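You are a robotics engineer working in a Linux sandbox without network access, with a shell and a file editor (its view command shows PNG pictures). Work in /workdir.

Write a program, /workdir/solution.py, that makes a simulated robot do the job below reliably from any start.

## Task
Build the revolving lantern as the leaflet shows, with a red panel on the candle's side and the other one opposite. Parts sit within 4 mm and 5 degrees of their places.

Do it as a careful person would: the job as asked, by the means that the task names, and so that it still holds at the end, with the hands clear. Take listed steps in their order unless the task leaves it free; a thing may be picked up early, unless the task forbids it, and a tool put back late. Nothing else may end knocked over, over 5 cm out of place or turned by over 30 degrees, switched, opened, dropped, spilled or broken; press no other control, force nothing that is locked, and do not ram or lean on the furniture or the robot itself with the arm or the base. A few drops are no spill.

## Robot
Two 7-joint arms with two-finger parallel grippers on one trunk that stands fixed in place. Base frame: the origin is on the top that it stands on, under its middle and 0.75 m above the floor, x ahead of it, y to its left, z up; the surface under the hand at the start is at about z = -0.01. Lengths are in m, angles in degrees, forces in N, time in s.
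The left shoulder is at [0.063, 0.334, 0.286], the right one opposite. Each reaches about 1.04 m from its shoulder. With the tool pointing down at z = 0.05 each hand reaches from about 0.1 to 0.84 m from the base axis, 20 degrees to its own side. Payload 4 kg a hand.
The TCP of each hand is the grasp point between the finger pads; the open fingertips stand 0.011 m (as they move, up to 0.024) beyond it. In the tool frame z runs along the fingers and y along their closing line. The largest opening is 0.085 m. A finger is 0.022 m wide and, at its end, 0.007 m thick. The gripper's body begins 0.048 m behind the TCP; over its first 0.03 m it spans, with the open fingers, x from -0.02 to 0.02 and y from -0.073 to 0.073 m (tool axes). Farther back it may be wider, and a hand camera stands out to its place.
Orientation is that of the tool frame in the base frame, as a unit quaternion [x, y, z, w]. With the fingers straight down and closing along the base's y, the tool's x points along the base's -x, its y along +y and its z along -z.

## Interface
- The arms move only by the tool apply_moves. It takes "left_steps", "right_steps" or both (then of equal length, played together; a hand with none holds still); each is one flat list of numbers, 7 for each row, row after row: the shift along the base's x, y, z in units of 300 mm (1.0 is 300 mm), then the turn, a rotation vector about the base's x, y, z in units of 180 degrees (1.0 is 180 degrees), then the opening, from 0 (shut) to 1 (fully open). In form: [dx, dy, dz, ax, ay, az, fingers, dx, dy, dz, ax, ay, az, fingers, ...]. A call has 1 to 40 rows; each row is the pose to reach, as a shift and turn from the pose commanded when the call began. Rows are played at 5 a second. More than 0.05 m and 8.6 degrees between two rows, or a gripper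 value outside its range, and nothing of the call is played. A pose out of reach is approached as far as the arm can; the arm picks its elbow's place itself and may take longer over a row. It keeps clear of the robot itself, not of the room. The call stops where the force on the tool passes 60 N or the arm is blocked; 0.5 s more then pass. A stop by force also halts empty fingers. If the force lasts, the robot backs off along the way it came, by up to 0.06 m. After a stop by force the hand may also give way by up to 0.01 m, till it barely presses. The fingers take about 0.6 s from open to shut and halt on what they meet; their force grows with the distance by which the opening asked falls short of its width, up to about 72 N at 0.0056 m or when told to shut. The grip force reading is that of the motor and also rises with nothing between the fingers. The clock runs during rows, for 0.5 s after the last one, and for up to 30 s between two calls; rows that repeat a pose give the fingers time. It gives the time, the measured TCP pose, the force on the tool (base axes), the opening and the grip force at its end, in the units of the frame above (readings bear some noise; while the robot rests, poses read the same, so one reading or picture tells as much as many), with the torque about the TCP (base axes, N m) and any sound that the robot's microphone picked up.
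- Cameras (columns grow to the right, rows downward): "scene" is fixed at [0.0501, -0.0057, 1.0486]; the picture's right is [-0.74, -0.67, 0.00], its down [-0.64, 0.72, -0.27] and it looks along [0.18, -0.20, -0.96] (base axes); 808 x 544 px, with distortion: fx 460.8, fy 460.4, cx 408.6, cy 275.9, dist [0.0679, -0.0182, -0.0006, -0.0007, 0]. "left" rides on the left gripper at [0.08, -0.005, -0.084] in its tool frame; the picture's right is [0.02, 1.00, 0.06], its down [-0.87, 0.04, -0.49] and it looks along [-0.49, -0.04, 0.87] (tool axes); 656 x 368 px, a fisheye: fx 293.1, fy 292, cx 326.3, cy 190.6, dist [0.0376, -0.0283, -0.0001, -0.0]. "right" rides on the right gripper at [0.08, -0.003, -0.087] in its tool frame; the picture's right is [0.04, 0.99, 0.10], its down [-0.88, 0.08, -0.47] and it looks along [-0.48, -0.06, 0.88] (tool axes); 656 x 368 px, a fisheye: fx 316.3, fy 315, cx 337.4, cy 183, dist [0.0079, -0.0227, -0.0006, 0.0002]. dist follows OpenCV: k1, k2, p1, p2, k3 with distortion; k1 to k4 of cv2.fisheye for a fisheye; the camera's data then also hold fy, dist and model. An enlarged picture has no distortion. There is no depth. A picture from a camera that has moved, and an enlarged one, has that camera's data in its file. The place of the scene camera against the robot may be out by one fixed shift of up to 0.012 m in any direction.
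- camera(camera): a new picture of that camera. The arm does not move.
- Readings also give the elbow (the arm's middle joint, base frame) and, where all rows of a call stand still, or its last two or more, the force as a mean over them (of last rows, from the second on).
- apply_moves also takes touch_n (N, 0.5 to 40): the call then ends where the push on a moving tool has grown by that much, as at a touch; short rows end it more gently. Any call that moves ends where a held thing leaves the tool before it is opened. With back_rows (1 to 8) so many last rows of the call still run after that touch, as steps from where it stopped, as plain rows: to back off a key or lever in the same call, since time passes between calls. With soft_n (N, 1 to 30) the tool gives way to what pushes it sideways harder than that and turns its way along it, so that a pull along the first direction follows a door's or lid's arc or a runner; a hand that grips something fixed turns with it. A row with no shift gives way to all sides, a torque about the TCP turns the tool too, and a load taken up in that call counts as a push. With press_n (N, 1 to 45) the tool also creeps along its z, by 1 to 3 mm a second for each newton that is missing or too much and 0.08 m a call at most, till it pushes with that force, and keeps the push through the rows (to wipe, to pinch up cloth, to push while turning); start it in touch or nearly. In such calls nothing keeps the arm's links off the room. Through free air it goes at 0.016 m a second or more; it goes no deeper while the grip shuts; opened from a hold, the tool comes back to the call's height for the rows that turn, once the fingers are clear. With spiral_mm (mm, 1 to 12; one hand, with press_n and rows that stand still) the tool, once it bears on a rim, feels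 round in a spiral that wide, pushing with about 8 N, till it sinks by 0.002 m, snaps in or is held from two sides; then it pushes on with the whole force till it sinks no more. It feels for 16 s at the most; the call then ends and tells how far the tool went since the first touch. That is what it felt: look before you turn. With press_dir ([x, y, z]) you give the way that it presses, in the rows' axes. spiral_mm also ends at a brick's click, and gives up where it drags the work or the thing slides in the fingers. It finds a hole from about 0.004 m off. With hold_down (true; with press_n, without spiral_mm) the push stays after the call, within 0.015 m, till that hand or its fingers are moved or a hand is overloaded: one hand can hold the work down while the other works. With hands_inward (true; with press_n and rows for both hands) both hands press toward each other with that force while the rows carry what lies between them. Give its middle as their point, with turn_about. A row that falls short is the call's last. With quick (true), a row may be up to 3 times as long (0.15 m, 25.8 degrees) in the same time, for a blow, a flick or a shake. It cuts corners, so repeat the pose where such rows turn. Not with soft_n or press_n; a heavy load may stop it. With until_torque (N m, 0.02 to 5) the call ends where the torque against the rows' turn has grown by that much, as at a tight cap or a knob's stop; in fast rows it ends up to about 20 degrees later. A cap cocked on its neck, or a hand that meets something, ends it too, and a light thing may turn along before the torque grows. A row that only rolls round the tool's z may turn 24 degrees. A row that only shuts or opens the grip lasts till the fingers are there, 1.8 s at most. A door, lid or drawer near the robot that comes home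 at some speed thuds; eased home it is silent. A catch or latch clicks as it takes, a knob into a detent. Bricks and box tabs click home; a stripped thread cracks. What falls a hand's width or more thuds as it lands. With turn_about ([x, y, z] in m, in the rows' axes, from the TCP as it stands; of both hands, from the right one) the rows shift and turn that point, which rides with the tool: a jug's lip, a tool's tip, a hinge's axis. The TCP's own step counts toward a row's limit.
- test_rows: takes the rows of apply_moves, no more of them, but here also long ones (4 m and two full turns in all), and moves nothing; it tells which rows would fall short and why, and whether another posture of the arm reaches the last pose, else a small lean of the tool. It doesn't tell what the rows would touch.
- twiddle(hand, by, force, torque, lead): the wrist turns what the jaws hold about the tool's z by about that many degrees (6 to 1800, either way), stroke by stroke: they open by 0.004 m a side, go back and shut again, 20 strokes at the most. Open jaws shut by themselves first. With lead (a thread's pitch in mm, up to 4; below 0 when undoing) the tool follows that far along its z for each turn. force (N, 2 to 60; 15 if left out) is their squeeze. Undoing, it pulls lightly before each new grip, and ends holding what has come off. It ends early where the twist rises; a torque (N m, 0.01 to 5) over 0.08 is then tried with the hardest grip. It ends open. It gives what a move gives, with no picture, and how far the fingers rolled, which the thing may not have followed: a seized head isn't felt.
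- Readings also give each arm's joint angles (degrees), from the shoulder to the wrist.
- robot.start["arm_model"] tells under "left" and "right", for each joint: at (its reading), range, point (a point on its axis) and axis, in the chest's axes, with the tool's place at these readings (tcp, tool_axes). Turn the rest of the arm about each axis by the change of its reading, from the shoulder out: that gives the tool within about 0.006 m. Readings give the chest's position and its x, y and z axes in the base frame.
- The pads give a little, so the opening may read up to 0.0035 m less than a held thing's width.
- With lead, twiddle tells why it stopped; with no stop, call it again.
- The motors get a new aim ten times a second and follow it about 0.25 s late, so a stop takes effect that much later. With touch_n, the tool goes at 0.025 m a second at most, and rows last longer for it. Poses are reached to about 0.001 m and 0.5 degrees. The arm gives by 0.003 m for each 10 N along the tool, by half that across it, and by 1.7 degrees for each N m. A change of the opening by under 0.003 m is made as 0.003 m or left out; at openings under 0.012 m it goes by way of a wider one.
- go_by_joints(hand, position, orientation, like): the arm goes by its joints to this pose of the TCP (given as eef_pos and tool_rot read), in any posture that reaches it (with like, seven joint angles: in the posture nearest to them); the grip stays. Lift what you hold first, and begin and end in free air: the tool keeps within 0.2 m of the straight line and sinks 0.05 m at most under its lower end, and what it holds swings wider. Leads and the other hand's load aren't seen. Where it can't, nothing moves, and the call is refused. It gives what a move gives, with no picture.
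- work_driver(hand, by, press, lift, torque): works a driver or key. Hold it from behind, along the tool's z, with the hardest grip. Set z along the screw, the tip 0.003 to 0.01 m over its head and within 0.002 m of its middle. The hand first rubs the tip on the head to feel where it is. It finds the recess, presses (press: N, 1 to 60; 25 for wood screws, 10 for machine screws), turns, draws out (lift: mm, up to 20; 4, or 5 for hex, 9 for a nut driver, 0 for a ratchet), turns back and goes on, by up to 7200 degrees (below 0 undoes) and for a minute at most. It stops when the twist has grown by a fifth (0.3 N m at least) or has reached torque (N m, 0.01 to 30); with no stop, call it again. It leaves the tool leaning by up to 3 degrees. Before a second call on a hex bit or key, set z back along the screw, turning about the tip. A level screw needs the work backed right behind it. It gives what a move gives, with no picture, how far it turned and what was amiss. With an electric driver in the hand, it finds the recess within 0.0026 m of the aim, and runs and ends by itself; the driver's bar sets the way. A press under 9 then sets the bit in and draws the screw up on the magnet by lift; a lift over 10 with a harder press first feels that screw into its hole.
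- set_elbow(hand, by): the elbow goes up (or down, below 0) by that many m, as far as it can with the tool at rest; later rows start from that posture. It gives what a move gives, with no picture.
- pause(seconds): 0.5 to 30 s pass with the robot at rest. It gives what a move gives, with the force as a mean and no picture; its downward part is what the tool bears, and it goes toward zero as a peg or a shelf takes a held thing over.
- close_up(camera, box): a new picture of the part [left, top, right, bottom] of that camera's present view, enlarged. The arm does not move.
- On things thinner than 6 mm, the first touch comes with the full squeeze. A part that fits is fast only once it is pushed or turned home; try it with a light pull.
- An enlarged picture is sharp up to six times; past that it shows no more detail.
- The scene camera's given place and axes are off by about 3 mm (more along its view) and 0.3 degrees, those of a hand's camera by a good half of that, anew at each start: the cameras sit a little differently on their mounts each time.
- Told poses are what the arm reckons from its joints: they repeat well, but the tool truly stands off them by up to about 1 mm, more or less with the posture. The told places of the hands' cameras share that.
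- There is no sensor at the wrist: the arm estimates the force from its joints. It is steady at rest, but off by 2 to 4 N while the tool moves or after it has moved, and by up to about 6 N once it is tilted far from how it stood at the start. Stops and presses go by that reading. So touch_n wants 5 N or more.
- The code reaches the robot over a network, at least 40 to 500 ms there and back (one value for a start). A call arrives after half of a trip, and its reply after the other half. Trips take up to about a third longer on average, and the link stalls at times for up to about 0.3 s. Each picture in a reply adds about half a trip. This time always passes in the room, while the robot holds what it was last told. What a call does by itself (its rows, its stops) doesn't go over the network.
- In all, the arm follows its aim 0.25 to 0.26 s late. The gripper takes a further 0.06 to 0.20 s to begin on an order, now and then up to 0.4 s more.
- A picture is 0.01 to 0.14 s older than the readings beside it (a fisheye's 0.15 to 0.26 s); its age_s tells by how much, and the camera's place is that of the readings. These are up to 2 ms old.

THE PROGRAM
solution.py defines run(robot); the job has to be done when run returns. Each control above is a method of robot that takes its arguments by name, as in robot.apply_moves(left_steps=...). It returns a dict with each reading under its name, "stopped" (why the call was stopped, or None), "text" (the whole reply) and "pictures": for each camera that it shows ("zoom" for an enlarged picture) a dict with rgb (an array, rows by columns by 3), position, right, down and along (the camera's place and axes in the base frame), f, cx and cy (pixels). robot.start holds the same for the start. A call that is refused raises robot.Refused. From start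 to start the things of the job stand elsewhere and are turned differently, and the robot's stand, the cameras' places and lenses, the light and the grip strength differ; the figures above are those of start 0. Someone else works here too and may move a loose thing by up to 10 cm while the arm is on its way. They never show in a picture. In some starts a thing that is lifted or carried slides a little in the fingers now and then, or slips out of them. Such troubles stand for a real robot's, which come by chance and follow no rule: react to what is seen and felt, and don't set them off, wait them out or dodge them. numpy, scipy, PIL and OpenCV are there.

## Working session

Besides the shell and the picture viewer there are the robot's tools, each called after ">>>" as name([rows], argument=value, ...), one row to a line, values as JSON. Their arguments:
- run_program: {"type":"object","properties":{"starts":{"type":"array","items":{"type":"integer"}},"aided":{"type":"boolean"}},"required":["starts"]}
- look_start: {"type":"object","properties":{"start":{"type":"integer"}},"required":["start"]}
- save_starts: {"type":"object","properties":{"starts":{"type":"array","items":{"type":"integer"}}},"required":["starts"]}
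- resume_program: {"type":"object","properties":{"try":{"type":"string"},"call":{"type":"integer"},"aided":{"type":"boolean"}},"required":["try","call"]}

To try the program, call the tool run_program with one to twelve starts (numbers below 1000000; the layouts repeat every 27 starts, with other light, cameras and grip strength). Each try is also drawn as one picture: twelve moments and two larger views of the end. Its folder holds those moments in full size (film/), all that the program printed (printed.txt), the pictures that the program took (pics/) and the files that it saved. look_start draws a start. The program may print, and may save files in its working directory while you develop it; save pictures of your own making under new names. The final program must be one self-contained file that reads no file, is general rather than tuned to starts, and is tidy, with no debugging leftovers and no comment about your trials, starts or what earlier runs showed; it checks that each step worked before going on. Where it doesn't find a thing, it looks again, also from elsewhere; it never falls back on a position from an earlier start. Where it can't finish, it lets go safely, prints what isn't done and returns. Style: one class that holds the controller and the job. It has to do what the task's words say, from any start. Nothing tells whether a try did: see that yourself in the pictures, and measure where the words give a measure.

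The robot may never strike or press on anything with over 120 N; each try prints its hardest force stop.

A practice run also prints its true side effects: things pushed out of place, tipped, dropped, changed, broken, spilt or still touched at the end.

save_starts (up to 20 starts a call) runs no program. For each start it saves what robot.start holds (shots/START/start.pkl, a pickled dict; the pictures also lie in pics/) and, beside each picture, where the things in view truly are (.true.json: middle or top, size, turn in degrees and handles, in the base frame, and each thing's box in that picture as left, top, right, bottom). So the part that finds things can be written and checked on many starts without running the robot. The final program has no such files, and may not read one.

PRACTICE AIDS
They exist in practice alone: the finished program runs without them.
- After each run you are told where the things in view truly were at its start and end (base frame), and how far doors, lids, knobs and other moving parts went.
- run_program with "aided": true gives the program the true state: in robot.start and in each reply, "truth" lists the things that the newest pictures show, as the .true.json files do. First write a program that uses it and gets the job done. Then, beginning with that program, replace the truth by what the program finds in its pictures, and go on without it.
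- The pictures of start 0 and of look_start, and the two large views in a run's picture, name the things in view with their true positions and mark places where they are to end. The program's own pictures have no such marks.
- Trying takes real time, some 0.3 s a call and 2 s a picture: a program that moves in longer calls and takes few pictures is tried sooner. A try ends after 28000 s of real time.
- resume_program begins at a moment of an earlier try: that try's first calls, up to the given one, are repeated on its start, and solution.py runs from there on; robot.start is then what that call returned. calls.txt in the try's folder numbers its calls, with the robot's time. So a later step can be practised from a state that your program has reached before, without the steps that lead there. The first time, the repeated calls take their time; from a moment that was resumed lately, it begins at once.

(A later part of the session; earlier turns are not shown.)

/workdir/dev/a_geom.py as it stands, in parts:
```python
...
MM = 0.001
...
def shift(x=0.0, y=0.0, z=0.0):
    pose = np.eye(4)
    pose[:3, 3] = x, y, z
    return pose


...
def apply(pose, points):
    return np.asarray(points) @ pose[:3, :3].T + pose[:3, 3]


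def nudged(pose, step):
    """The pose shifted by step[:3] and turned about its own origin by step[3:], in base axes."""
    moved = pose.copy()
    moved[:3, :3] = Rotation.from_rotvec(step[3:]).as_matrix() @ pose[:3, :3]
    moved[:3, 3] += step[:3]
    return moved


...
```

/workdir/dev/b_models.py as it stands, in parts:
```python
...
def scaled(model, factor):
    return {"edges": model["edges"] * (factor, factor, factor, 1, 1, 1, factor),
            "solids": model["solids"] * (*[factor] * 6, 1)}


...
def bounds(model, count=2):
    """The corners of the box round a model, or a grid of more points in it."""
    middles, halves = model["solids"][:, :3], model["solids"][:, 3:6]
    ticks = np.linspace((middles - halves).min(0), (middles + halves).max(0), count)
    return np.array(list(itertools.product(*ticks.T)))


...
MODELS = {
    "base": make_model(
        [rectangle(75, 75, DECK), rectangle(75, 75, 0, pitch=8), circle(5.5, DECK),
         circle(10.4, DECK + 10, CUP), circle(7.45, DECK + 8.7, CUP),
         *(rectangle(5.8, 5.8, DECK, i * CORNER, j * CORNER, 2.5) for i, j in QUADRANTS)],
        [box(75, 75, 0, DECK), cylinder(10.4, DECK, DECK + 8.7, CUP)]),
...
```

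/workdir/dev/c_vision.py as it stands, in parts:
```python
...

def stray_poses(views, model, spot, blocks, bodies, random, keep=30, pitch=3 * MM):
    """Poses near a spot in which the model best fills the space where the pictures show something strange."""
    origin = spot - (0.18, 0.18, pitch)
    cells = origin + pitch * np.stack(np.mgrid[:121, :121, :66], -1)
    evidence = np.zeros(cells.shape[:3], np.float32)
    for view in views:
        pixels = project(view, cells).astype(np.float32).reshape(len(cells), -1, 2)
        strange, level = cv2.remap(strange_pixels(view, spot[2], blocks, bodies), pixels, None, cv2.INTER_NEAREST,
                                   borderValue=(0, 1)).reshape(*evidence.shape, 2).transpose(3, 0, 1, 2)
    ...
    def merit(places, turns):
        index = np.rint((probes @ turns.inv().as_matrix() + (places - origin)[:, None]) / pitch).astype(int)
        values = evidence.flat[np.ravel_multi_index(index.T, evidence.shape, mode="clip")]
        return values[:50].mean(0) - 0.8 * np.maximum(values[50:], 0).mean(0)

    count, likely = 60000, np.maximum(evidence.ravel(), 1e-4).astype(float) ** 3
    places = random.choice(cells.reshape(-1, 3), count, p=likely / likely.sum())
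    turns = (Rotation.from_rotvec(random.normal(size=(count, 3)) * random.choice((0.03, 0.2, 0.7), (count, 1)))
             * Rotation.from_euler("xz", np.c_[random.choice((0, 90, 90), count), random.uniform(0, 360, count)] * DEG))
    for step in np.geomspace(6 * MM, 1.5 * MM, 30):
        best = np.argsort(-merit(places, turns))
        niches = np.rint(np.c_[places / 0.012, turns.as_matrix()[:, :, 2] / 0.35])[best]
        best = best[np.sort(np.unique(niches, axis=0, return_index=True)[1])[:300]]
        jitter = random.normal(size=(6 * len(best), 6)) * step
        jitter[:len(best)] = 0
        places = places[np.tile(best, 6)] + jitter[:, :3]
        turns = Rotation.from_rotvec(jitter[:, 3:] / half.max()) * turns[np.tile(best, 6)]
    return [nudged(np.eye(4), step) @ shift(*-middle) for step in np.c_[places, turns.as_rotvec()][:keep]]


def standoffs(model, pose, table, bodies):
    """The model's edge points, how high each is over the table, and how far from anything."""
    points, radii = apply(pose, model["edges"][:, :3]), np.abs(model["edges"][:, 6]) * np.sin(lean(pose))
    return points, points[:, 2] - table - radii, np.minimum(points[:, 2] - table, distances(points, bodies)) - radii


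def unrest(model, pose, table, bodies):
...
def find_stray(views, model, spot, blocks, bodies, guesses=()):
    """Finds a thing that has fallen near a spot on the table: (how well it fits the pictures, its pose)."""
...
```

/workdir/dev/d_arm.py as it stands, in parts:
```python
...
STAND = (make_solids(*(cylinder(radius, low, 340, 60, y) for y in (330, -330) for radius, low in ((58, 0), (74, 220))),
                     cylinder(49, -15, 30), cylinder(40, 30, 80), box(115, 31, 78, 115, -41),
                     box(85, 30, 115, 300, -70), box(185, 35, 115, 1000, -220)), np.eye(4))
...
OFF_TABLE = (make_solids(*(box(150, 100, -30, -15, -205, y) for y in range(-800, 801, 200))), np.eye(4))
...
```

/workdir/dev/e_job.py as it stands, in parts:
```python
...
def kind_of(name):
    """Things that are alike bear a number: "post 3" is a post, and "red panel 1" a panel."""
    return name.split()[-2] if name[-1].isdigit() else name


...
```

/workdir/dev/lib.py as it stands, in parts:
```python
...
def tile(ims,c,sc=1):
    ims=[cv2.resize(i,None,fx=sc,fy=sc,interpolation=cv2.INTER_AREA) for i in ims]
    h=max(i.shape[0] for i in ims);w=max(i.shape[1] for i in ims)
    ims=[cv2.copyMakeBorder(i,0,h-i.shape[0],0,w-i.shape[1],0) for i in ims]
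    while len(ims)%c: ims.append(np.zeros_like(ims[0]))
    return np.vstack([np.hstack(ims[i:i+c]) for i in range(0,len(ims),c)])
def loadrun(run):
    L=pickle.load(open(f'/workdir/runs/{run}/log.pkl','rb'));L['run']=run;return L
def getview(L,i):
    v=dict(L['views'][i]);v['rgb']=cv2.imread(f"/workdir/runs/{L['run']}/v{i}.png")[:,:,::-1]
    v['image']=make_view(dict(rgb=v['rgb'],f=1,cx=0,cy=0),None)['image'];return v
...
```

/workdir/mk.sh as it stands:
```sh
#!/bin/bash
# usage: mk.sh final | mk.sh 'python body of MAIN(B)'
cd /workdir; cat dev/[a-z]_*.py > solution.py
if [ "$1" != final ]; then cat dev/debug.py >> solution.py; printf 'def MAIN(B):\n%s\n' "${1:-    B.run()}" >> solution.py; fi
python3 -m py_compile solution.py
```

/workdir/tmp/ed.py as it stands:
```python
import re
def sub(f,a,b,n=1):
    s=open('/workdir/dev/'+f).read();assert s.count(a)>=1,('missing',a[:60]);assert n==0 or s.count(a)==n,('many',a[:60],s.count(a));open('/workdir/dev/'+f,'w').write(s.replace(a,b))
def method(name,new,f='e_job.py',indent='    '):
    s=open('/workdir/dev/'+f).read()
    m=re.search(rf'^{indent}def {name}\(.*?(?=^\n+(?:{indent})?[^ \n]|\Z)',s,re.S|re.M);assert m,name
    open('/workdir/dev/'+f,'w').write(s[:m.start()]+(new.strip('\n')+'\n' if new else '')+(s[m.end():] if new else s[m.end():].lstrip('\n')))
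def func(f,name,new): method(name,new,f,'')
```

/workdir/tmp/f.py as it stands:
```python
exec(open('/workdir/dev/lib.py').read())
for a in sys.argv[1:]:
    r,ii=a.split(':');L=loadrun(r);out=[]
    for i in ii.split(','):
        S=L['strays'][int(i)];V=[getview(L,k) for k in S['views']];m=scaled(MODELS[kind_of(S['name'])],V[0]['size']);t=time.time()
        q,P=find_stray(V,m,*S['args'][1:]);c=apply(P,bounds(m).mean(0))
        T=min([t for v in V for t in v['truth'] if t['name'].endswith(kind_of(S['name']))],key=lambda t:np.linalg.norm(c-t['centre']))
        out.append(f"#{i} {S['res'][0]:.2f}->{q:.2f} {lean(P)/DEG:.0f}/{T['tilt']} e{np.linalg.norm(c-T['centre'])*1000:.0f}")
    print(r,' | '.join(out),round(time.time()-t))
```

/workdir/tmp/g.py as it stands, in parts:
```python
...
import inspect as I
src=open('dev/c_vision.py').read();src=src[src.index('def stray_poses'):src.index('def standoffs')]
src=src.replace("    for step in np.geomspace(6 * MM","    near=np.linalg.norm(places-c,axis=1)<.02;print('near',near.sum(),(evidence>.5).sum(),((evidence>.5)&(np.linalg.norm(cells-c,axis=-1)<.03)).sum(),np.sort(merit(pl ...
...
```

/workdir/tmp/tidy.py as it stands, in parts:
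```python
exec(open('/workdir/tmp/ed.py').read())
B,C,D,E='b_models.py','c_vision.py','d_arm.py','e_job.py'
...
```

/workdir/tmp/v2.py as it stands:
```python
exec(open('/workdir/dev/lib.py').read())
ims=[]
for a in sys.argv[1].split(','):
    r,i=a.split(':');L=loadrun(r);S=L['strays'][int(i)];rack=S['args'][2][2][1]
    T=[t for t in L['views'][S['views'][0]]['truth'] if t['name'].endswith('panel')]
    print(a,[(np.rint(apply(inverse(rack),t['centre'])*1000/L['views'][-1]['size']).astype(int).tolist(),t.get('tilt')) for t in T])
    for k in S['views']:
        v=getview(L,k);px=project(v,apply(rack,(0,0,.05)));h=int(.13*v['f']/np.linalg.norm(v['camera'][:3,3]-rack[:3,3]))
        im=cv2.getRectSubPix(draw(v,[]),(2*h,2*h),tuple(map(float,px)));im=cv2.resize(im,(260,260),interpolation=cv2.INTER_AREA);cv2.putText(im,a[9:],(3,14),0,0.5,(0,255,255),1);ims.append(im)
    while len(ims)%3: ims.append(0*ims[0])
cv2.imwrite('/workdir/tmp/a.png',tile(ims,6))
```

```bash
cd /workdir && export OMP_NUM_THREADS=1 OPENBLAS_NUM_THREADS=1 && python3 - <<'EOF'
exec(open('/workdir/tmp/ed.py').read())
sub('c_vision.py','''    return [nudged(np.eye(4), step) @ shift(*-middle) for step in np.c_[places, turns.as_rotvec()][:keep]]''',
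'''    places, turns = places[:len(best)], turns[:len(best)]
    rivals = np.tril(np.linalg.norm(places[:, None] - places, axis=2) < 0.025).sum(1)
    best = np.argsort(0.02 * rivals - merit(places, turns))[:keep]
    return [nudged(np.eye(4), step) @ shift(*-middle) for step in np.c_[places, turns.as_rotvec()][best]]''')
sub('e_job.py','tries=8','tries=12')
EOF
(python3 tmp/f.py 028_start84:0,2,5,7,15,17,19,21 028_start82:0,2 027_start108:0,2,4,6 027_start91:0,2,4,6,8 022_start13:0,2,4,6,8,10,12,14 > tmp/o1 2>&1 &
python3 tmp/f.py 027_start113:0,2,4,6,8,10 027_start116:0,2,4,6 027_start92:0,2,4,6 022_start29:0,3,5,7,9 022_start32:0,2,4,6,8,10,12 022_start38:0,2,4,6,8 > tmp/o2 2>&1; wait); cat tmp/o1 tmp/o2
```

```text
028_start84 #0 0.30->0.76 90/90 e3 | #2 0.31->0.31 75/90 e110 | #5 0.30->0.31 86/90 e110 | #7 0.30->0.30 90/90 e110 | #15 0.80->0.80 70/110 e1 | #17 0.80->0.80 108/108 e1 | #19 0.82->0.82 106/106 e1 | #21 0.91->0.91 1/1 e1 11
028_start82 #0 0.69->0.69 90/90 e3 | #2 1.03->1.03 0/0 e1 11
027_start108 #0 0.79->0.79 0/0 e1 | #2 0.88->0.91 24/25 e1 | #4 0.56->0.83 25/25 e0 | #6 0.45->0.39 90/3 e47 13
027_start91 #0 0.28->0.21 60/90 e127 | #2 0.25->0.21 128/90 e121 | #4 0.28->0.28 178/0 e56 | #6 0.27->0.25 90/90 e45 | #8 0.86->0.89 156/24 e1 13
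022_start13 #0 0.70->0.70 90/90 e3 | #2 0.79->0.79 0/0 e2 | #4 0.86->0.85 0/0 e1 | #6 0.20->0.41 90/90 e24 | #8 0.18->0.57 90/90 e8 | #10 0.29->0.44 87/90 e22 | #12 0.34->0.26 141/90 e54 | #14 0.77->0.77 90/90 e2 9
027_start113 #0 0.76->0.78 74/106 e1 | #2 0.75->0.76 64/115 e1 | #4 0.70->0.81 73/107 e0 | #6 0.75->0.80 12/12 e1 | #8 0.66->0.34 90/73 e19 | #10 0.55->0.34 98/72 e15 10
027_start116 #0 0.87->0.93 157/23 e1 | #2 0.82->0.90 24/24 e2 | #4 0.50->0.41 90/1 e40 | #6 0.47->0.64 156/25 e1 12
027_start92 #0 0.83->0.92 24/24 e2 | #2 0.52->0.36 95/0 e49 | #4 0.66->0.72 105/104 e1 | #6 0.73->0.77 104/104 e1 14
022_start29 #0 0.29->0.29 98/90 e77 | #3 0.68->0.68 90/90 e1 | #5 0.83->0.83 0/0 e2 | #7 0.77->0.78 90/90 e2 | #9 0.78->0.76 90/90 e1 10
022_start32 #0 0.72->0.71 90/90 e2 | #2 0.26->0.30 0/90 e110 | #4 0.29->0.29 90/90 e140 | #6 0.66->0.36 90/90 e139 | #8 0.78->0.78 0/0 e1 | #10 0.84->0.86 90/90 e1 | #12 0.79->0.79 90/90 e1 8
022_start38 #0 0.76->0.76 90/90 e2 | #2 0.57->0.56 90/90 e1 | #4 0.82->0.82 0/0 e1 | #6 0.84->0.83 90/90 e1 | #8 0.89->0.89 90/90 e1 8
```

```bash
cd /workdir && export OMP_NUM_THREADS=1 OPENBLAS_NUM_THREADS=1 && cat > tmp/f2.py <<'EOF'
# f2.py part nparts : all first-look strays, with today's OFF_TABLE and STAND
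exec(open('/workdir/dev/lib.py').read())
if sys.argv[3:]: exec(open(sys.argv[3]).read())
R='022_start13 022_start29 022_start31 022_start32 022_start38 022_start7 027_start108 027_start113 027_start116 027_start91 027_start92 027_start93 028_start82 028_start84 023_start56 023_start62'.split()
for r in R[int(sys.argv[1])::int(sys.argv[2])]:
    L=loadrun(r);out=[]
    for i,S in enumerate(L['strays']):
        if S['name'] in('crown','drum'): continue
        V=[getview(L,k) for k in S['views']];m=scaled(MODELS[kind_of(S['name'])],V[0]['size']);a=S['args']
        if np.ptp(V[0]['points'],axis=0).max()<0.2: continue
        q,P=find_stray(V,m,a[1],a[2],[*a[3][:-1],OFF_TABLE,STAND],*a[4:]);c=apply(P,bounds(m).mean(0))
        T=min([t for v in V for t in v['truth'] if t['name'].endswith(kind_of(S['name']))],key=lambda t:np.linalg.norm(c-t['centre']),default=dict(centre=[9,9,9]))
        e=np.linalg.norm(c-T['centre'])*1000;out.append(f"#{i}:{q:.2f}"+(f"(e{e:.0f})" if e>4 else ''))
    print(r,' '.join(out),flush=True)
EOF
python3 - <<'EOF'
s=open('/workdir/dev/c_vision.py').read();s=s[s.index('def stray_poses'):s.index('def standoffs')]
open('/workdir/tmp/v0.py','w').write(s.replace('0.02 * rivals','0 * rivals'))
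a=s.index("    for step in np.geomspace(6 * MM")
open('/workdir/tmp/v2.py','w').write(s[:a]+'''    for step in np.geomspace(6 * MM, 1.5 * MM, 30):
        merits = merit(places, turns)
        best = np.argsort(-merits)
        best = best[forerunners(np.c_[places / 0.012, turns.as_matrix()[:, :, 2] / 0.35][best]) == 0]
        best = best[np.argsort(0.1 * np.log1p(forerunners(places[best] / 0.05)) - merits[best])[:300]]
        jitter = random.normal(size=(6 * len(best), 6)) * step
        jitter[:len(best)] = 0
        places = places[np.tile(best, 6)] + jitter[:, :3]
        turns = Rotation.from_rotvec(jitter[:, 3:] / half.max()) * turns[np.tile(best, 6)]
    return [nudged(np.eye(4), step) @ shift(*-middle) for step in np.c_[places, turns.as_rotvec()][:keep]]


def forerunners(rows):
    """For each row, how many of those before it round to the same whole numbers."""
    groups = np.unique(np.rint(rows).astype(int), axis=0, return_inverse=True)[1].ravel()
    return np.argsort(np.argsort(groups, kind="stable")) - np.searchsorted(np.sort(groups), groups)
''')
EOF
(timeout 570 python3 tmp/f2.py 0 1 tmp/v0.py > tmp/o1 2>&1 & timeout 570 python3 tmp/f2.py 0 1 tmp/v2.py > tmp/o2 2>&1; wait); paste -d'\n' tmp/o1 tmp/o2
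```

```text
022_start13 
022_start13 
022_start29 
022_start29 
022_start31 
022_start31 
022_start32 
022_start32 
022_start38 
022_start38 
022_start7 
022_start7 
027_start108 
027_start108 
027_start113 
027_start113 
027_start116 
027_start116 
027_start91 
027_start91 
027_start92 
027_start92 
027_start93 
027_start93 
028_start82 
028_start82 
028_start84 
028_start84 
023_start56 
023_start56 
023_start62 
023_start62 
```

```bash
cd /workdir && export OMP_NUM_THREADS=1 OPENBLAS_NUM_THREADS=1 && sed -i "s/if np.ptp(V\[0\]\['points'\],axis=0).max()<0.2: continue/if np.linalg.norm(V[0]['camera'][:3,3]-a[1])<0.41: continue/" tmp/f2.py
(timeout 570 python3 tmp/f2.py 0 1 tmp/v0.py > tmp/o1 2>&1 & timeout 570 python3 tmp/f2.py 0 1 tmp/v2.py > tmp/o2 2>&1; wait); paste -d'\n' tmp/o1 tmp/o2
```

```text
022_start13 #0:0.71 #2:0.79 #6:0.75 #7:0.67 #8:0.43(e16) #9:0.67 #10:0.38(e22) #11:0.65 #12:0.34(e27) #13:0.46(e17) #14:0.77
022_start13 #0:0.70 #2:0.79 #6:0.42(e24) #7:0.67 #8:0.35(e37) #9:0.67 #10:0.63 #11:0.65 #12:0.69 #13:0.66 #14:0.77
022_start29 #0:0.30(e77) #1:0.78 #3:0.68 #7:0.77 #9:0.82
022_start29 #0:0.72 #1:0.78 #3:0.68 #7:0.77 #9:0.76
022_start31 #0:0.72 #4:0.78
022_start31 #0:0.72 #4:0.78
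022_start32 #0:0.72 #2:0.25(e132) #3:0.68 #5:0.32(e131) #6:0.35(e139) #10:0.86 #12:0.79
022_start32 #0:0.72 #2:0.72 #3:0.67 #5:0.72 #6:0.66 #10:0.84 #12:0.79
022_start38 #0:0.76 #2:0.56 #6:0.84 #8:0.89
022_start38 #0:0.76 #2:0.56 #6:0.84 #8:0.89
022_start7 #0:0.60 #8:0.83 #10:0.75
022_start7 #0:0.61 #8:0.83 #10:0.76
027_start108 #0:0.79 #2:0.91 #4:0.83 #6:0.39(e47) #8:0.85
027_start108 #0:0.79 #2:0.91 #4:0.82 #6:0.80 #8:0.85
027_start113 #0:0.78 #2:0.76 #4:0.81 #6:0.80 #8:0.80 #10:0.28(e52) #12:0.84 #14:0.69
027_start113 #0:0.78 #2:0.76 #4:0.81 #6:0.80 #8:0.39(e20) #10:0.40(e8) #12:0.84 #14:0.69
027_start116 #0:0.93 #2:0.90 #4:0.41(e40) #6:0.64
027_start116 #0:0.93 #2:0.90 #4:0.75 #6:0.64
```

```bash
cd /workdir && export OMP_NUM_THREADS=1 OPENBLAS_NUM_THREADS=1 && python3 - <<'EOF'
s=open('/workdir/dev/c_vision.py').read();v=open('/workdir/tmp/v2.py').read();i=v.index('def forerunners')
s=s[:s.index('def stray_poses')]+v[i:]+'\n\n'+v[:i]+s[s.index('def standoffs'):]
open('/workdir/dev/c_vision.py','w').write(s)
EOF
sed -i "s/^R='.*'.split()/R='028_start84 027_start91 027_start92 023_start56 027_start93 023_start62 028_start82'.split()/" tmp/f2.py
(timeout 570 python3 tmp/f2.py 0 2 > tmp/o1 2>&1 & timeout 570 python3 tmp/f2.py 1 2 > tmp/o2 2>&1; wait); cat tmp/o1 tmp/o2; sed -n '/^def forerunners/,/^def standoffs/p' dev/c_vision.py | head -12
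```

```text
028_start84 #0:0.76 #1:0.73 #2:0.83 #4:0.33(e243) #5:0.77 #7:0.75 #8:0.81 #10:0.33(e243) #11:0.75 #13:0.79 #15:0.80 #17:0.81 #19:0.82
027_start92 #0:0.92 #2:0.36(e49) #4:0.72 #6:0.77
027_start93 #0:0.52 #2:0.52(e43)
028_start82 #0:0.69
027_start91 #0:0.31(e7) #1:0.59 #2:0.62 #3:0.47(e8) #4:0.66 #5:0.72 #6:0.69 #7:0.60(e7) #8:0.89
023_start56 #0:0.45(e46) #2:0.23(e145) #3:0.35(e46) #5:0.24(e136) #7:0.37(e127) #9:0.26(e121) #10:0.39(e118) #12:0.27(e136) #13:0.42(e43)
023_start62 #0:0.30(e203) #1:0.36(e234) #2:0.23(e167) #3:0.36(e218) #4:0.22(e185) #5:0.31(e216) #6:0.33(e171) #7:0.23(e238)
def forerunners(rows):
    """For each row, how many of those before it round to the same whole numbers."""
    groups = np.unique(np.rint(rows).astype(int), axis=0, return_inverse=True)[1].ravel()
    return np.argsort(np.argsort(groups, kind="stable")) - np.searchsorted(np.sort(groups), groups)


def stray_poses(views, model, spot, blocks, bodies, random, keep=30, pitch=3 * MM):
    """Poses near a spot in which the model best fills the space where the pictures show something strange."""
    origin = spot - (0.18, 0.18, pitch)
    cells = origin + pitch * np.stack(np.mgrid[:121, :121, :66], -1)
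    evidence = np.zeros(cells.shape[:3], np.float32)
    for view in views:
```

```bash
cd /workdir && ./mk.sh final && python3 tmp/unused.py && awk 'length>120' solution.py | wc -l && tail -5 solution.py && rm -rf dev_bak029 && cp -r dev dev_bak029 && grep -n "open(\|pickle\|truth" solution.py
```

```text
unused func __init__
0
            self.clear_hands()


def run(robot):
    LanternBuilder(robot).run()
```

>>> run_program(starts=[14,15,16,17,18,19])

```text
start 14: the program ran to its end; ended at 1105 s after 471 calls; force stops 0; side effects: none; picture: runs/029_start14/film.png
truly, at the start (base frame, m): lantern base middle [0.284, -0.262, 0.013], turned -86.0 degrees; lantern post middle [0.124, -0.086, 0.07], turned -16.0 degrees; lantern post middle [0.095, -0.224, 0.07], turned 78.0 degrees; lantern post middle [0.114, -0.132, 0.07], turned -101.0 degrees; lantern post middle [0.105, -0.178, 0.07], turned -16.0 degrees; spindle middle [0.134, -0.041, 0.044], turned -26.0 degrees; short candle middle [0.322, -0.066, 0.01], turned 176.0 degrees; fish drum middle [0.38, -0.117, 0.02], turned -49.0 degrees; red panel middle [0.421, -0.415, 0.049], turned 101.0 degrees; yellow panel middle [0.345, -0.43, 0.049], turned -79.0 degrees; yellow panel middle [0.308, -0.437, 0.049], turned -79.0 degrees; red panel middle [0.382, -0.422, 0.049], turned 101.0 degrees; lantern crown middle [0.267, -0.676, 0.014], turned -11.0 degrees; mosquito coil box middle [0.723, 0.007, 0.061], turned 102.0 degrees; panel rack middle [0.364, -0.426, 0.006], turned -79.0 degrees; leaflet middle [0.583, -0.305, 0.131], turned -88.0 degrees
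truly, at the end (base frame, m): lantern base middle [0.284, -0.262, 0.013], turned -86.0 degrees; lantern post middle [0.235, -0.318, 0.07], turned -86.0 degrees; lantern post middle [0.332, -0.206, 0.07], turned 94.0 degrees; lantern post middle [0.227, -0.213, 0.07], turned -176.0 degrees; lantern post middle [0.34, -0.31, 0.07], turned 5.0 degrees; spindle middle [0.284, -0.262, 0.044], turned -85.0 degrees; short candle middle [0.264, -0.263, 0.036], turned -105.0 degrees; fish drum middle [0.283, -0.261, 0.077], turned -166.0 degrees; red panel middle [0.231, -0.266, 0.072], turned 95.0 degrees; yellow panel middle [0.286, -0.314, 0.072], turned 4.0 degrees; yellow panel middle [0.279, -0.209, 0.072], turned 4.0 degrees; red panel middle [0.335, -0.257, 0.072], turned 94.0 degrees; lantern crown middle [0.283, -0.261, 0.143], turned 4.0 degrees; panel rack middle [0.365, -0.426, 0.006], turned -79.0 degrees; stack of craft paper middle [0.512, -0.745, 0.001], turned -52.0 degrees
The lantern is built.

start 15: the program ran to its end; ended at 943 s after 455 calls; force stops 0; side effects: none; picture: runs/029_start15/film.png
truly, at the start (base frame, m): lantern base middle [0.227, 0.027, 0.009], turned -67.0 degrees; lantern post middle [0.214, 0.413, 0.067], turned 78.0 degrees; lantern post middle [0.205, 0.365, 0.067], turned 174.0 degrees; lantern post middle [0.18, 0.224, 0.067], turned 80.0 degrees; lantern post middle [0.189, 0.271, 0.067], turned -8.0 degrees; spindle middle [0.197, 0.318, 0.04], turned -128.0 degrees; short candle middle [0.35, 0.435, 0.006], turned -156.0 degrees; fish drum middle [0.319, 0.221, 0.016], turned 45.0 degrees; red panel middle [0.336, -0.226, 0.046], turned 74.0 degrees; yellow panel middle [0.26, -0.205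, 0.046], turned -106.0 degrees; yellow panel middle [0.371, -0.236, 0.046], turned -106.0 degrees; red panel middle [0.299, -0.216, 0.046], turned 74.0 degrees; lantern crown middle [0.224, -0.444, 0.01], turned -171.0 degrees; leaflet middle [0.558, -0.102, 0.124], turned -85.0 degrees; mosquito coil box middle [0.73, 0.317, 0.054], turned -108.0 degrees; panel rack middle [0.317, -0.221, 0.002], turned -106.0 degrees
truly, at the end (base frame, m): lantern base middle [0.227, 0.028, 0.009], turned -66.0 degrees; lantern post middle [0.2, -0.043, 0.067], turned 24.0 degrees; lantern post middle [0.156, 0.055, 0.067], turned 114.0 degrees; lantern post middle [0.255, 0.099, 0.067], turned 114.0 degrees; lantern post middle [0.299, 0.0, 0.067], turned -66.0 degrees; spindle middle [0.228, 0.028, 0.04], turned -63.0 degrees; short candle middle [0.209, 0.019, 0.033], turned 138.0 degrees; fish drum middle [0.227, 0.028, 0.074], turned 24.0 degrees; red panel middle [0.276, 0.05, 0.069], turned 115.0 degrees; yellow panel middle [0.25, -0.021, 0.069], turned -156.0 degrees; yellow panel middle [0.206, 0.077, 0.069], turned 24.0 degrees; red panel middle [0.179, 0.007, 0.069], turned 114.0 degrees; lantern crown middle [0.228, 0.028, 0.142], turned -156.0 degrees; stack of craft paper middle [0.504, -0.504, -0.004], turned -31.0 degrees
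The lantern is built.

start 16: the program ran to its end; ended at 1114 s after 497 calls; force stops 0; side effects: none; picture: runs/029_start16/film.png
truly, at the start (base frame, m): lantern base middle [0.328, -0.144, 0.012], turned -86.0 degrees; lantern post middle [0.189, 0.119, 0.072], turned -16.0 degrees; lantern post middle [0.15, -0.025, 0.072], turned 75.0 degrees; lantern post middle [0.176, 0.071, 0.072], turned 75.0 degrees; lantern post middle [0.163, 0.023, 0.072], turned 75.0 degrees; spindle middle [0.202, 0.167, 0.045], turned -1.0 degrees; short candle middle [0.367, -0.037, 0.009], turned 81.0 degrees; fish drum middle [0.345, 0.215, 0.02], turned -67.0 degrees; red panel middle [0.245, -0.352, 0.051], turned 106.0 degrees; yellow panel middle [0.283, -0.341, 0.051], turned 106.0 degrees; yellow panel middle [0.361, -0.319, 0.051], turned -74.0 degrees; red panel middle [0.321, -0.33, 0.051], turned -74.0 degrees; lantern crown middle [0.43, -0.506, 0.013], turned 40.0 degrees; leaflet middle [0.547, -0.045, 0.124], turned -84.0 degrees; post rack middle [0.176, 0.071, 0.007], turned -105.0 degrees; panel rack middle [0.303, -0.335, 0.005], turned -74.0 degrees
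truly, at the end (base frame, m): lantern base middle [0.327, -0.145, 0.012], turned -86.0 degrees; lantern post middle [0.275, -0.204, 0.072], turned -176.0 degrees; lantern post middle [0.378, -0.086, 0.072], turned 4.0 degrees; lantern post middle [0.268, -0.093, 0.072], turned 94.0 degrees; lantern post middle [0.386, -0.197, 0.072], turned 4.0 degrees; spindle middle [0.327, -0.145, 0.045], turned 55.0 degrees; short candle middle [0.305, -0.146, 0.037], turned 111.0 degrees; fish drum middle [0.327, -0.145, 0.079], turned -22.0 degrees; red panel middle [0.271, -0.148, 0.074], turned -86.0 degrees; yellow panel middle [0.331, -0.2, 0.074], turned -176.0 degrees; yellow panel middle [0.323, -0.089, 0.074], turned 4.0 degrees; red panel middle [0.383, -0.142, 0.074], turned -86.0 degrees; lantern crown middle [0.327, -0.144, 0.15], turned 94.0 degrees
the drum is not where it was; trying again
The lantern is built.

start 17: the program ran to its end; ended at 897 s after 446 calls; force stops 0; side effects: none; picture: runs/029_start17/film.png
truly, at the start (base frame, m): lantern base middle [0.282, -0.098, 0.014], turned -87.0 degrees; lantern post middle [0.217, 0.23, 0.076], turned 93.0 degrees; lantern post middle [0.22, 0.179, 0.076], turned 1.0 degrees; lantern post middle [0.223, 0.129, 0.076], turned -180.0 degrees; lantern post middle [0.229, 0.027, 0.076], turned -87.0 degrees; spindle middle [0.226, 0.078, 0.048], turned 30.0 degrees; short candle middle [0.144, 0.057, 0.011], turned 149.0 degrees; fish drum middle [0.379, 0.214, 0.022], turned 70.0 degrees; red panel middle [0.224, -0.284, 0.054], turned -88.0 degrees; yellow panel middle [0.349, -0.281, 0.054], turned -88.0 degrees; yellow panel middle [0.268, -0.283, 0.054], turned 92.0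 degrees; red panel middle [0.306, -0.282, 0.054], turned 92.0 degrees; lantern crown middle [0.239, -0.488, 0.015], turned -151.0 degrees; leaflet middle [0.55, -0.029, 0.119], turned -101.0 degrees; post rack middle [0.223, 0.129, 0.009], turned -87.0 degrees; stack of craft paper middle [0.608, -0.556, 0.0], turned -20.0 degrees
truly, at the end (base frame, m): lantern base middle [0.283, -0.098, 0.014], turned -87.0 degrees; lantern post middle [0.229, -0.158, 0.076], turned -87.0 degrees; lantern post middle [0.223, -0.044, 0.076], turned 3.0 degrees; lantern post middle [0.343, -0.152, 0.076], turned -177.0 degrees; lantern post middle [0.337, -0.038, 0.076], turned -87.0 degrees; spindle middle [0.283, -0.098, 0.048], turned -61.0 degrees; short candle middle [0.262, -0.099, 0.039], turned 47.0 degrees; fish drum middle [0.283, -0.097, 0.083], turned 44.0 degrees; red panel middle [0.227, -0.102, 0.078], turned -87.0 degrees; yellow panel middle [0.28, -0.041, 0.078], turned 3.0 degrees; yellow panel middle [0.287, -0.155, 0.078], turned 3.0 degrees; red panel middle [0.34, -0.094, 0.078], turned 94.0 degrees; lantern crown middle [0.284, -0.097, 0.156], turned -87.0 degrees
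The lantern is built.

start 18: the program ran to its end; ended at 762 s after 404 calls; force stops 0; side effects: none; picture: runs/029_start18/film.png
truly, at the start (base frame, m): lantern base middle [0.327, -0.051, 0.008], turned -85.0 degrees; lantern post middle [0.282, 0.29, 0.065], turned 88.0 degrees; lantern post middle [0.278, 0.243, 0.065], turned -180.0 degrees; lantern post middle [0.275, 0.197, 0.065], turned -98.0 degrees; lantern post middle [0.272, 0.15, 0.065], turned -97.0 degrees; spindle middle [0.269, 0.103, 0.039], turned -136.0 degrees; short candle middle [0.088, 0.027, 0.005], turned 42.0 degrees; fish drum middle [0.426, 0.181, 0.016], turned 177.0 degrees; red panel middle [0.271, -0.225, 0.045], turned -95.0 degrees; yellow panel middle [0.344, -0.231, 0.045], turned 85.0 degrees; yellow panel middle [0.309, -0.228, 0.045], turned -95.0 degrees; red panel middle [0.234, -0.222, 0.045], turned 85.0 degrees; lantern crown middle [0.23, -0.446, 0.009], turned -81.0 degrees; stack of craft paper middle [0.556, -0.526, -0.003], turned 102.0 degrees; post rack middle [0.275, 0.197, 0.003], turned -94.0 degrees; leaflet middle [0.582, -0.192, 0.113], turned -102.0 degrees
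truly, at the end (base frame, m): lantern base middle [0.326, -0.048, 0.008], turned -85.0 degrees; lantern post middle [0.278, -0.105, 0.065], turned -85.0 degrees; lantern post middle [0.269, 0.0, 0.065], turned 95.0 degrees; lantern post middle [0.383, -0.096, 0.065], turned 95.0 degrees; lantern post middle [0.374, 0.009, 0.065], turned -85.0 degrees; spindle middle [0.326, -0.048, 0.039], turned 163.0 degrees; short candle middle [0.306, -0.05, 0.031], turned 107.0 degrees; fish drum middle [0.326, -0.048, 0.072], turned 137.0 degrees; red panel middle [0.378, -0.043, 0.067], turned -85.0 degrees; yellow panel middle [0.321, 0.005, 0.067], turned -175.0 degrees; yellow panel middle [0.331, -0.099, 0.067], turned -175.0 degrees; red panel middle [0.274, -0.052, 0.067], turned 95.0 degrees; lantern crown middle [0.327, -0.048, 0.138], turned -85.0 degrees
The lantern is built.

start 19: the program ran to its end; ended at 830 s after 423 calls; force stops 0; side effects: none; picture: runs/029_start19/film.png
truly, at the start (base frame, m): lantern base middle [0.252, -0.213, 0.012], turned -85.0 degrees; lantern post middle [0.163, 0.142, 0.07], turned -68.0 degrees; lantern post middle [0.18, 0.098, 0.07], turned 111.0 degrees; lantern post middle [0.197, 0.053, 0.07], turned 111.0 degrees; lantern post middle [0.214, 0.008, 0.07], turned 111.0 degrees; spindle middle [0.231, -0.037, 0.044], turned 102.0 degrees; short candle middle [0.296, -0.088, 0.009], turned -107.0 degrees; fish drum middle [0.023, -0.202, 0.02], turned 159.0 degrees; red panel middle [0.155, -0.396, 0.05], turned -97.0 degrees; yellow panel middle [0.266, -0.411, 0.05], turned 83.0 degrees; yellow panel middle [0.23, -0.406, 0.05], turned -97.0 degrees; red panel middle [0.192, -0.401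, 0.05], turned 83.0 degrees; lantern crown middle [0.154, -0.592, 0.013], turned -51.0 degrees; stack of craft paper middle [0.492, -0.666, 0.0], turned -43.0 degrees; leaflet middle [0.498, -0.199, 0.135], turned -94.0 degrees; panel rack middle [0.21, -0.403, 0.006], turned -97.0 degrees
truly, at the end (base frame, m): lantern base middle [0.252, -0.213, 0.012], turned -86.0 degrees; lantern post middle [0.203, -0.271, 0.07], turned 4.0 degrees; lantern post middle [0.194, -0.164, 0.07], turned -176.0 degrees; lantern post middle [0.31, -0.263, 0.07], turned 95.0 degrees; lantern post middle [0.301, -0.156, 0.07], turned 94.0 degrees; spindle middle [0.252, -0.213, 0.044], turned 161.0 degrees; short candle middle [0.233, -0.215, 0.036], turned 122.0 degrees; fish drum middle [0.252, -0.213, 0.077], turned -166.0 degrees; red panel middle [0.199, -0.216, 0.073], turned 95.0 degrees; yellow panel middle [0.247, -0.16, 0.073], turned -176.0 degrees; yellow panel middle [0.256, -0.266, 0.073], turned 4.0 degrees; red panel middle [0.305, -0.209, 0.073], turned -86.0 degrees; lantern crown middle [0.251, -0.212, 0.145], turned -176.0 degrees; stack of craft paper middle [0.492, -0.666, 0.0], turned -43.0 degrees; panel rack middle [0.208, -0.403, 0.006], turned -98.0 degrees
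The lantern is built.
```

```bash
cd /workdir && cat > tmp/check.py <<'EOF'
import numpy as np,sys
# rows: start | base | 4 posts | spindle | candle | drum | red yellow yellow red | crown  (x y z yaw, mm/deg)
for l in open(sys.argv[1]):
    k,*v=l.replace('|',' ').split();v=np.array(v,float).reshape(-1,4);b=v[0];a=np.radians(b[3])
    R=np.array([[np.cos(a),np.sin(a)],[-np.sin(a),np.cos(a)]]);p=np.c_[(v[1:,:2]-b[:2])@R.T,v[1:,2]-b[2]]
    c=np.rint(p[5,:2]/21);n=c[::-1];sg=lambda i,d:np.sign(p[i,:2]@d)
    w=np.array([*[[*np.sign(q[:2])*56.1,60.5] for q in p[:4]],[0,0,33],[*c*21,25],[0,0,67.5],[*c*56.1*sg(7,c),63],[*n*56.1*sg(8,n),63],[*-n*56.1*sg(8,n),63],[*-c*56.1*sg(7,c),63],[0,0,139]])
    s=(p*w).sum()/(w*w).sum();e=np.linalg.norm(p-s*w,axis=1);y=np.abs((v[[1,2,3,4,8,9,10,11,12],3]-b[3]+45)%90-45)
    print(k,f'size {s:.3f} worst offset {e.max():.1f} mm, worst turn {y.max():.0f} deg, corners {len({tuple(x) for x in w[:4]})}')
EOF
cat > tmp/e1.txt <<'EOF'
14 284 -262 13 -86|235 -318 70 -86|332 -206 70 94|227 -213 70 -176|340 -310 70 5|284 -262 44 -85|264 -263 36 -105|283 -261 77 -166|231 -266 72 95|286 -314 72 4|279 -209 72 4|335 -257 72 94|283 -261 143 4
15 227 28 9 -66|200 -43 67 24|156 55 67 114|255 99 67 114|299 0 67 -66|228 28 40 -63|209 19 33 138|227 28 74 24|276 50 69 115|250 -21 69 -156|206 77 69 24|179 7 69 114|228 28 142 -156
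16 327 -145 12 -86|275 -204 72 -176|378 -86 72 4|268 -93 72 94|386 -197 72 4|327 -145 45 55|305 -146 37 111|327 -145 79 -22|271 -148 74 -86|331 -200 74 -176|323 -89 74 4|383 -142 74 -86|327 -144 150 94
17 283 -98 14 -87|229 -158 76 -87|223 -44 76 3|343 -152 76 -177|337 -38 76 -87|283 -98 48 -61|262 -99 39 47|283 -97 83 44|227 -102 78 -87|280 -41 78 3|287 -155 78 3|340 -94 78 94|284 -97 156 -87
18 326 -48 8 -85|278 -105 65 -85|269 0 65 95|383 -96 65 95|374 9 65 -85|326 -48 39 163|306 -50 31 107|326 -48 72 137|378 -43 67 -85|321 5 67 -175|331 -99 67 -175|274 -52 67 95|327 -48 138 -85
19 252 -213 12 -86|203 -271 70 4|194 -164 70 -176|310 -263 70 95|301 -156 70 94|252 -213 44 161|233 -215 36 122|252 -213 77 -166|199 -216 73 95|247 -160 73 -176|256 -266 73 4|305 -209 73 -86|251 -212 145 -176
EOF
python3 tmp/check.py tmp/e1.txt
```

```text
14 size 0.937 worst offset 2.0 mm, worst turn 1 deg, corners 4
15 size 0.957 worst offset 1.4 mm, worst turn 1 deg, corners 4
16 size 0.991 worst offset 1.3 mm, worst turn 0 deg, corners 4
17 size 1.019 worst offset 1.5 mm, worst turn 1 deg, corners 4
18 size 0.938 worst offset 1.5 mm, worst turn 0 deg, corners 4
19 size 0.958 worst offset 1.5 mm, worst turn 1 deg, corners 4
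```

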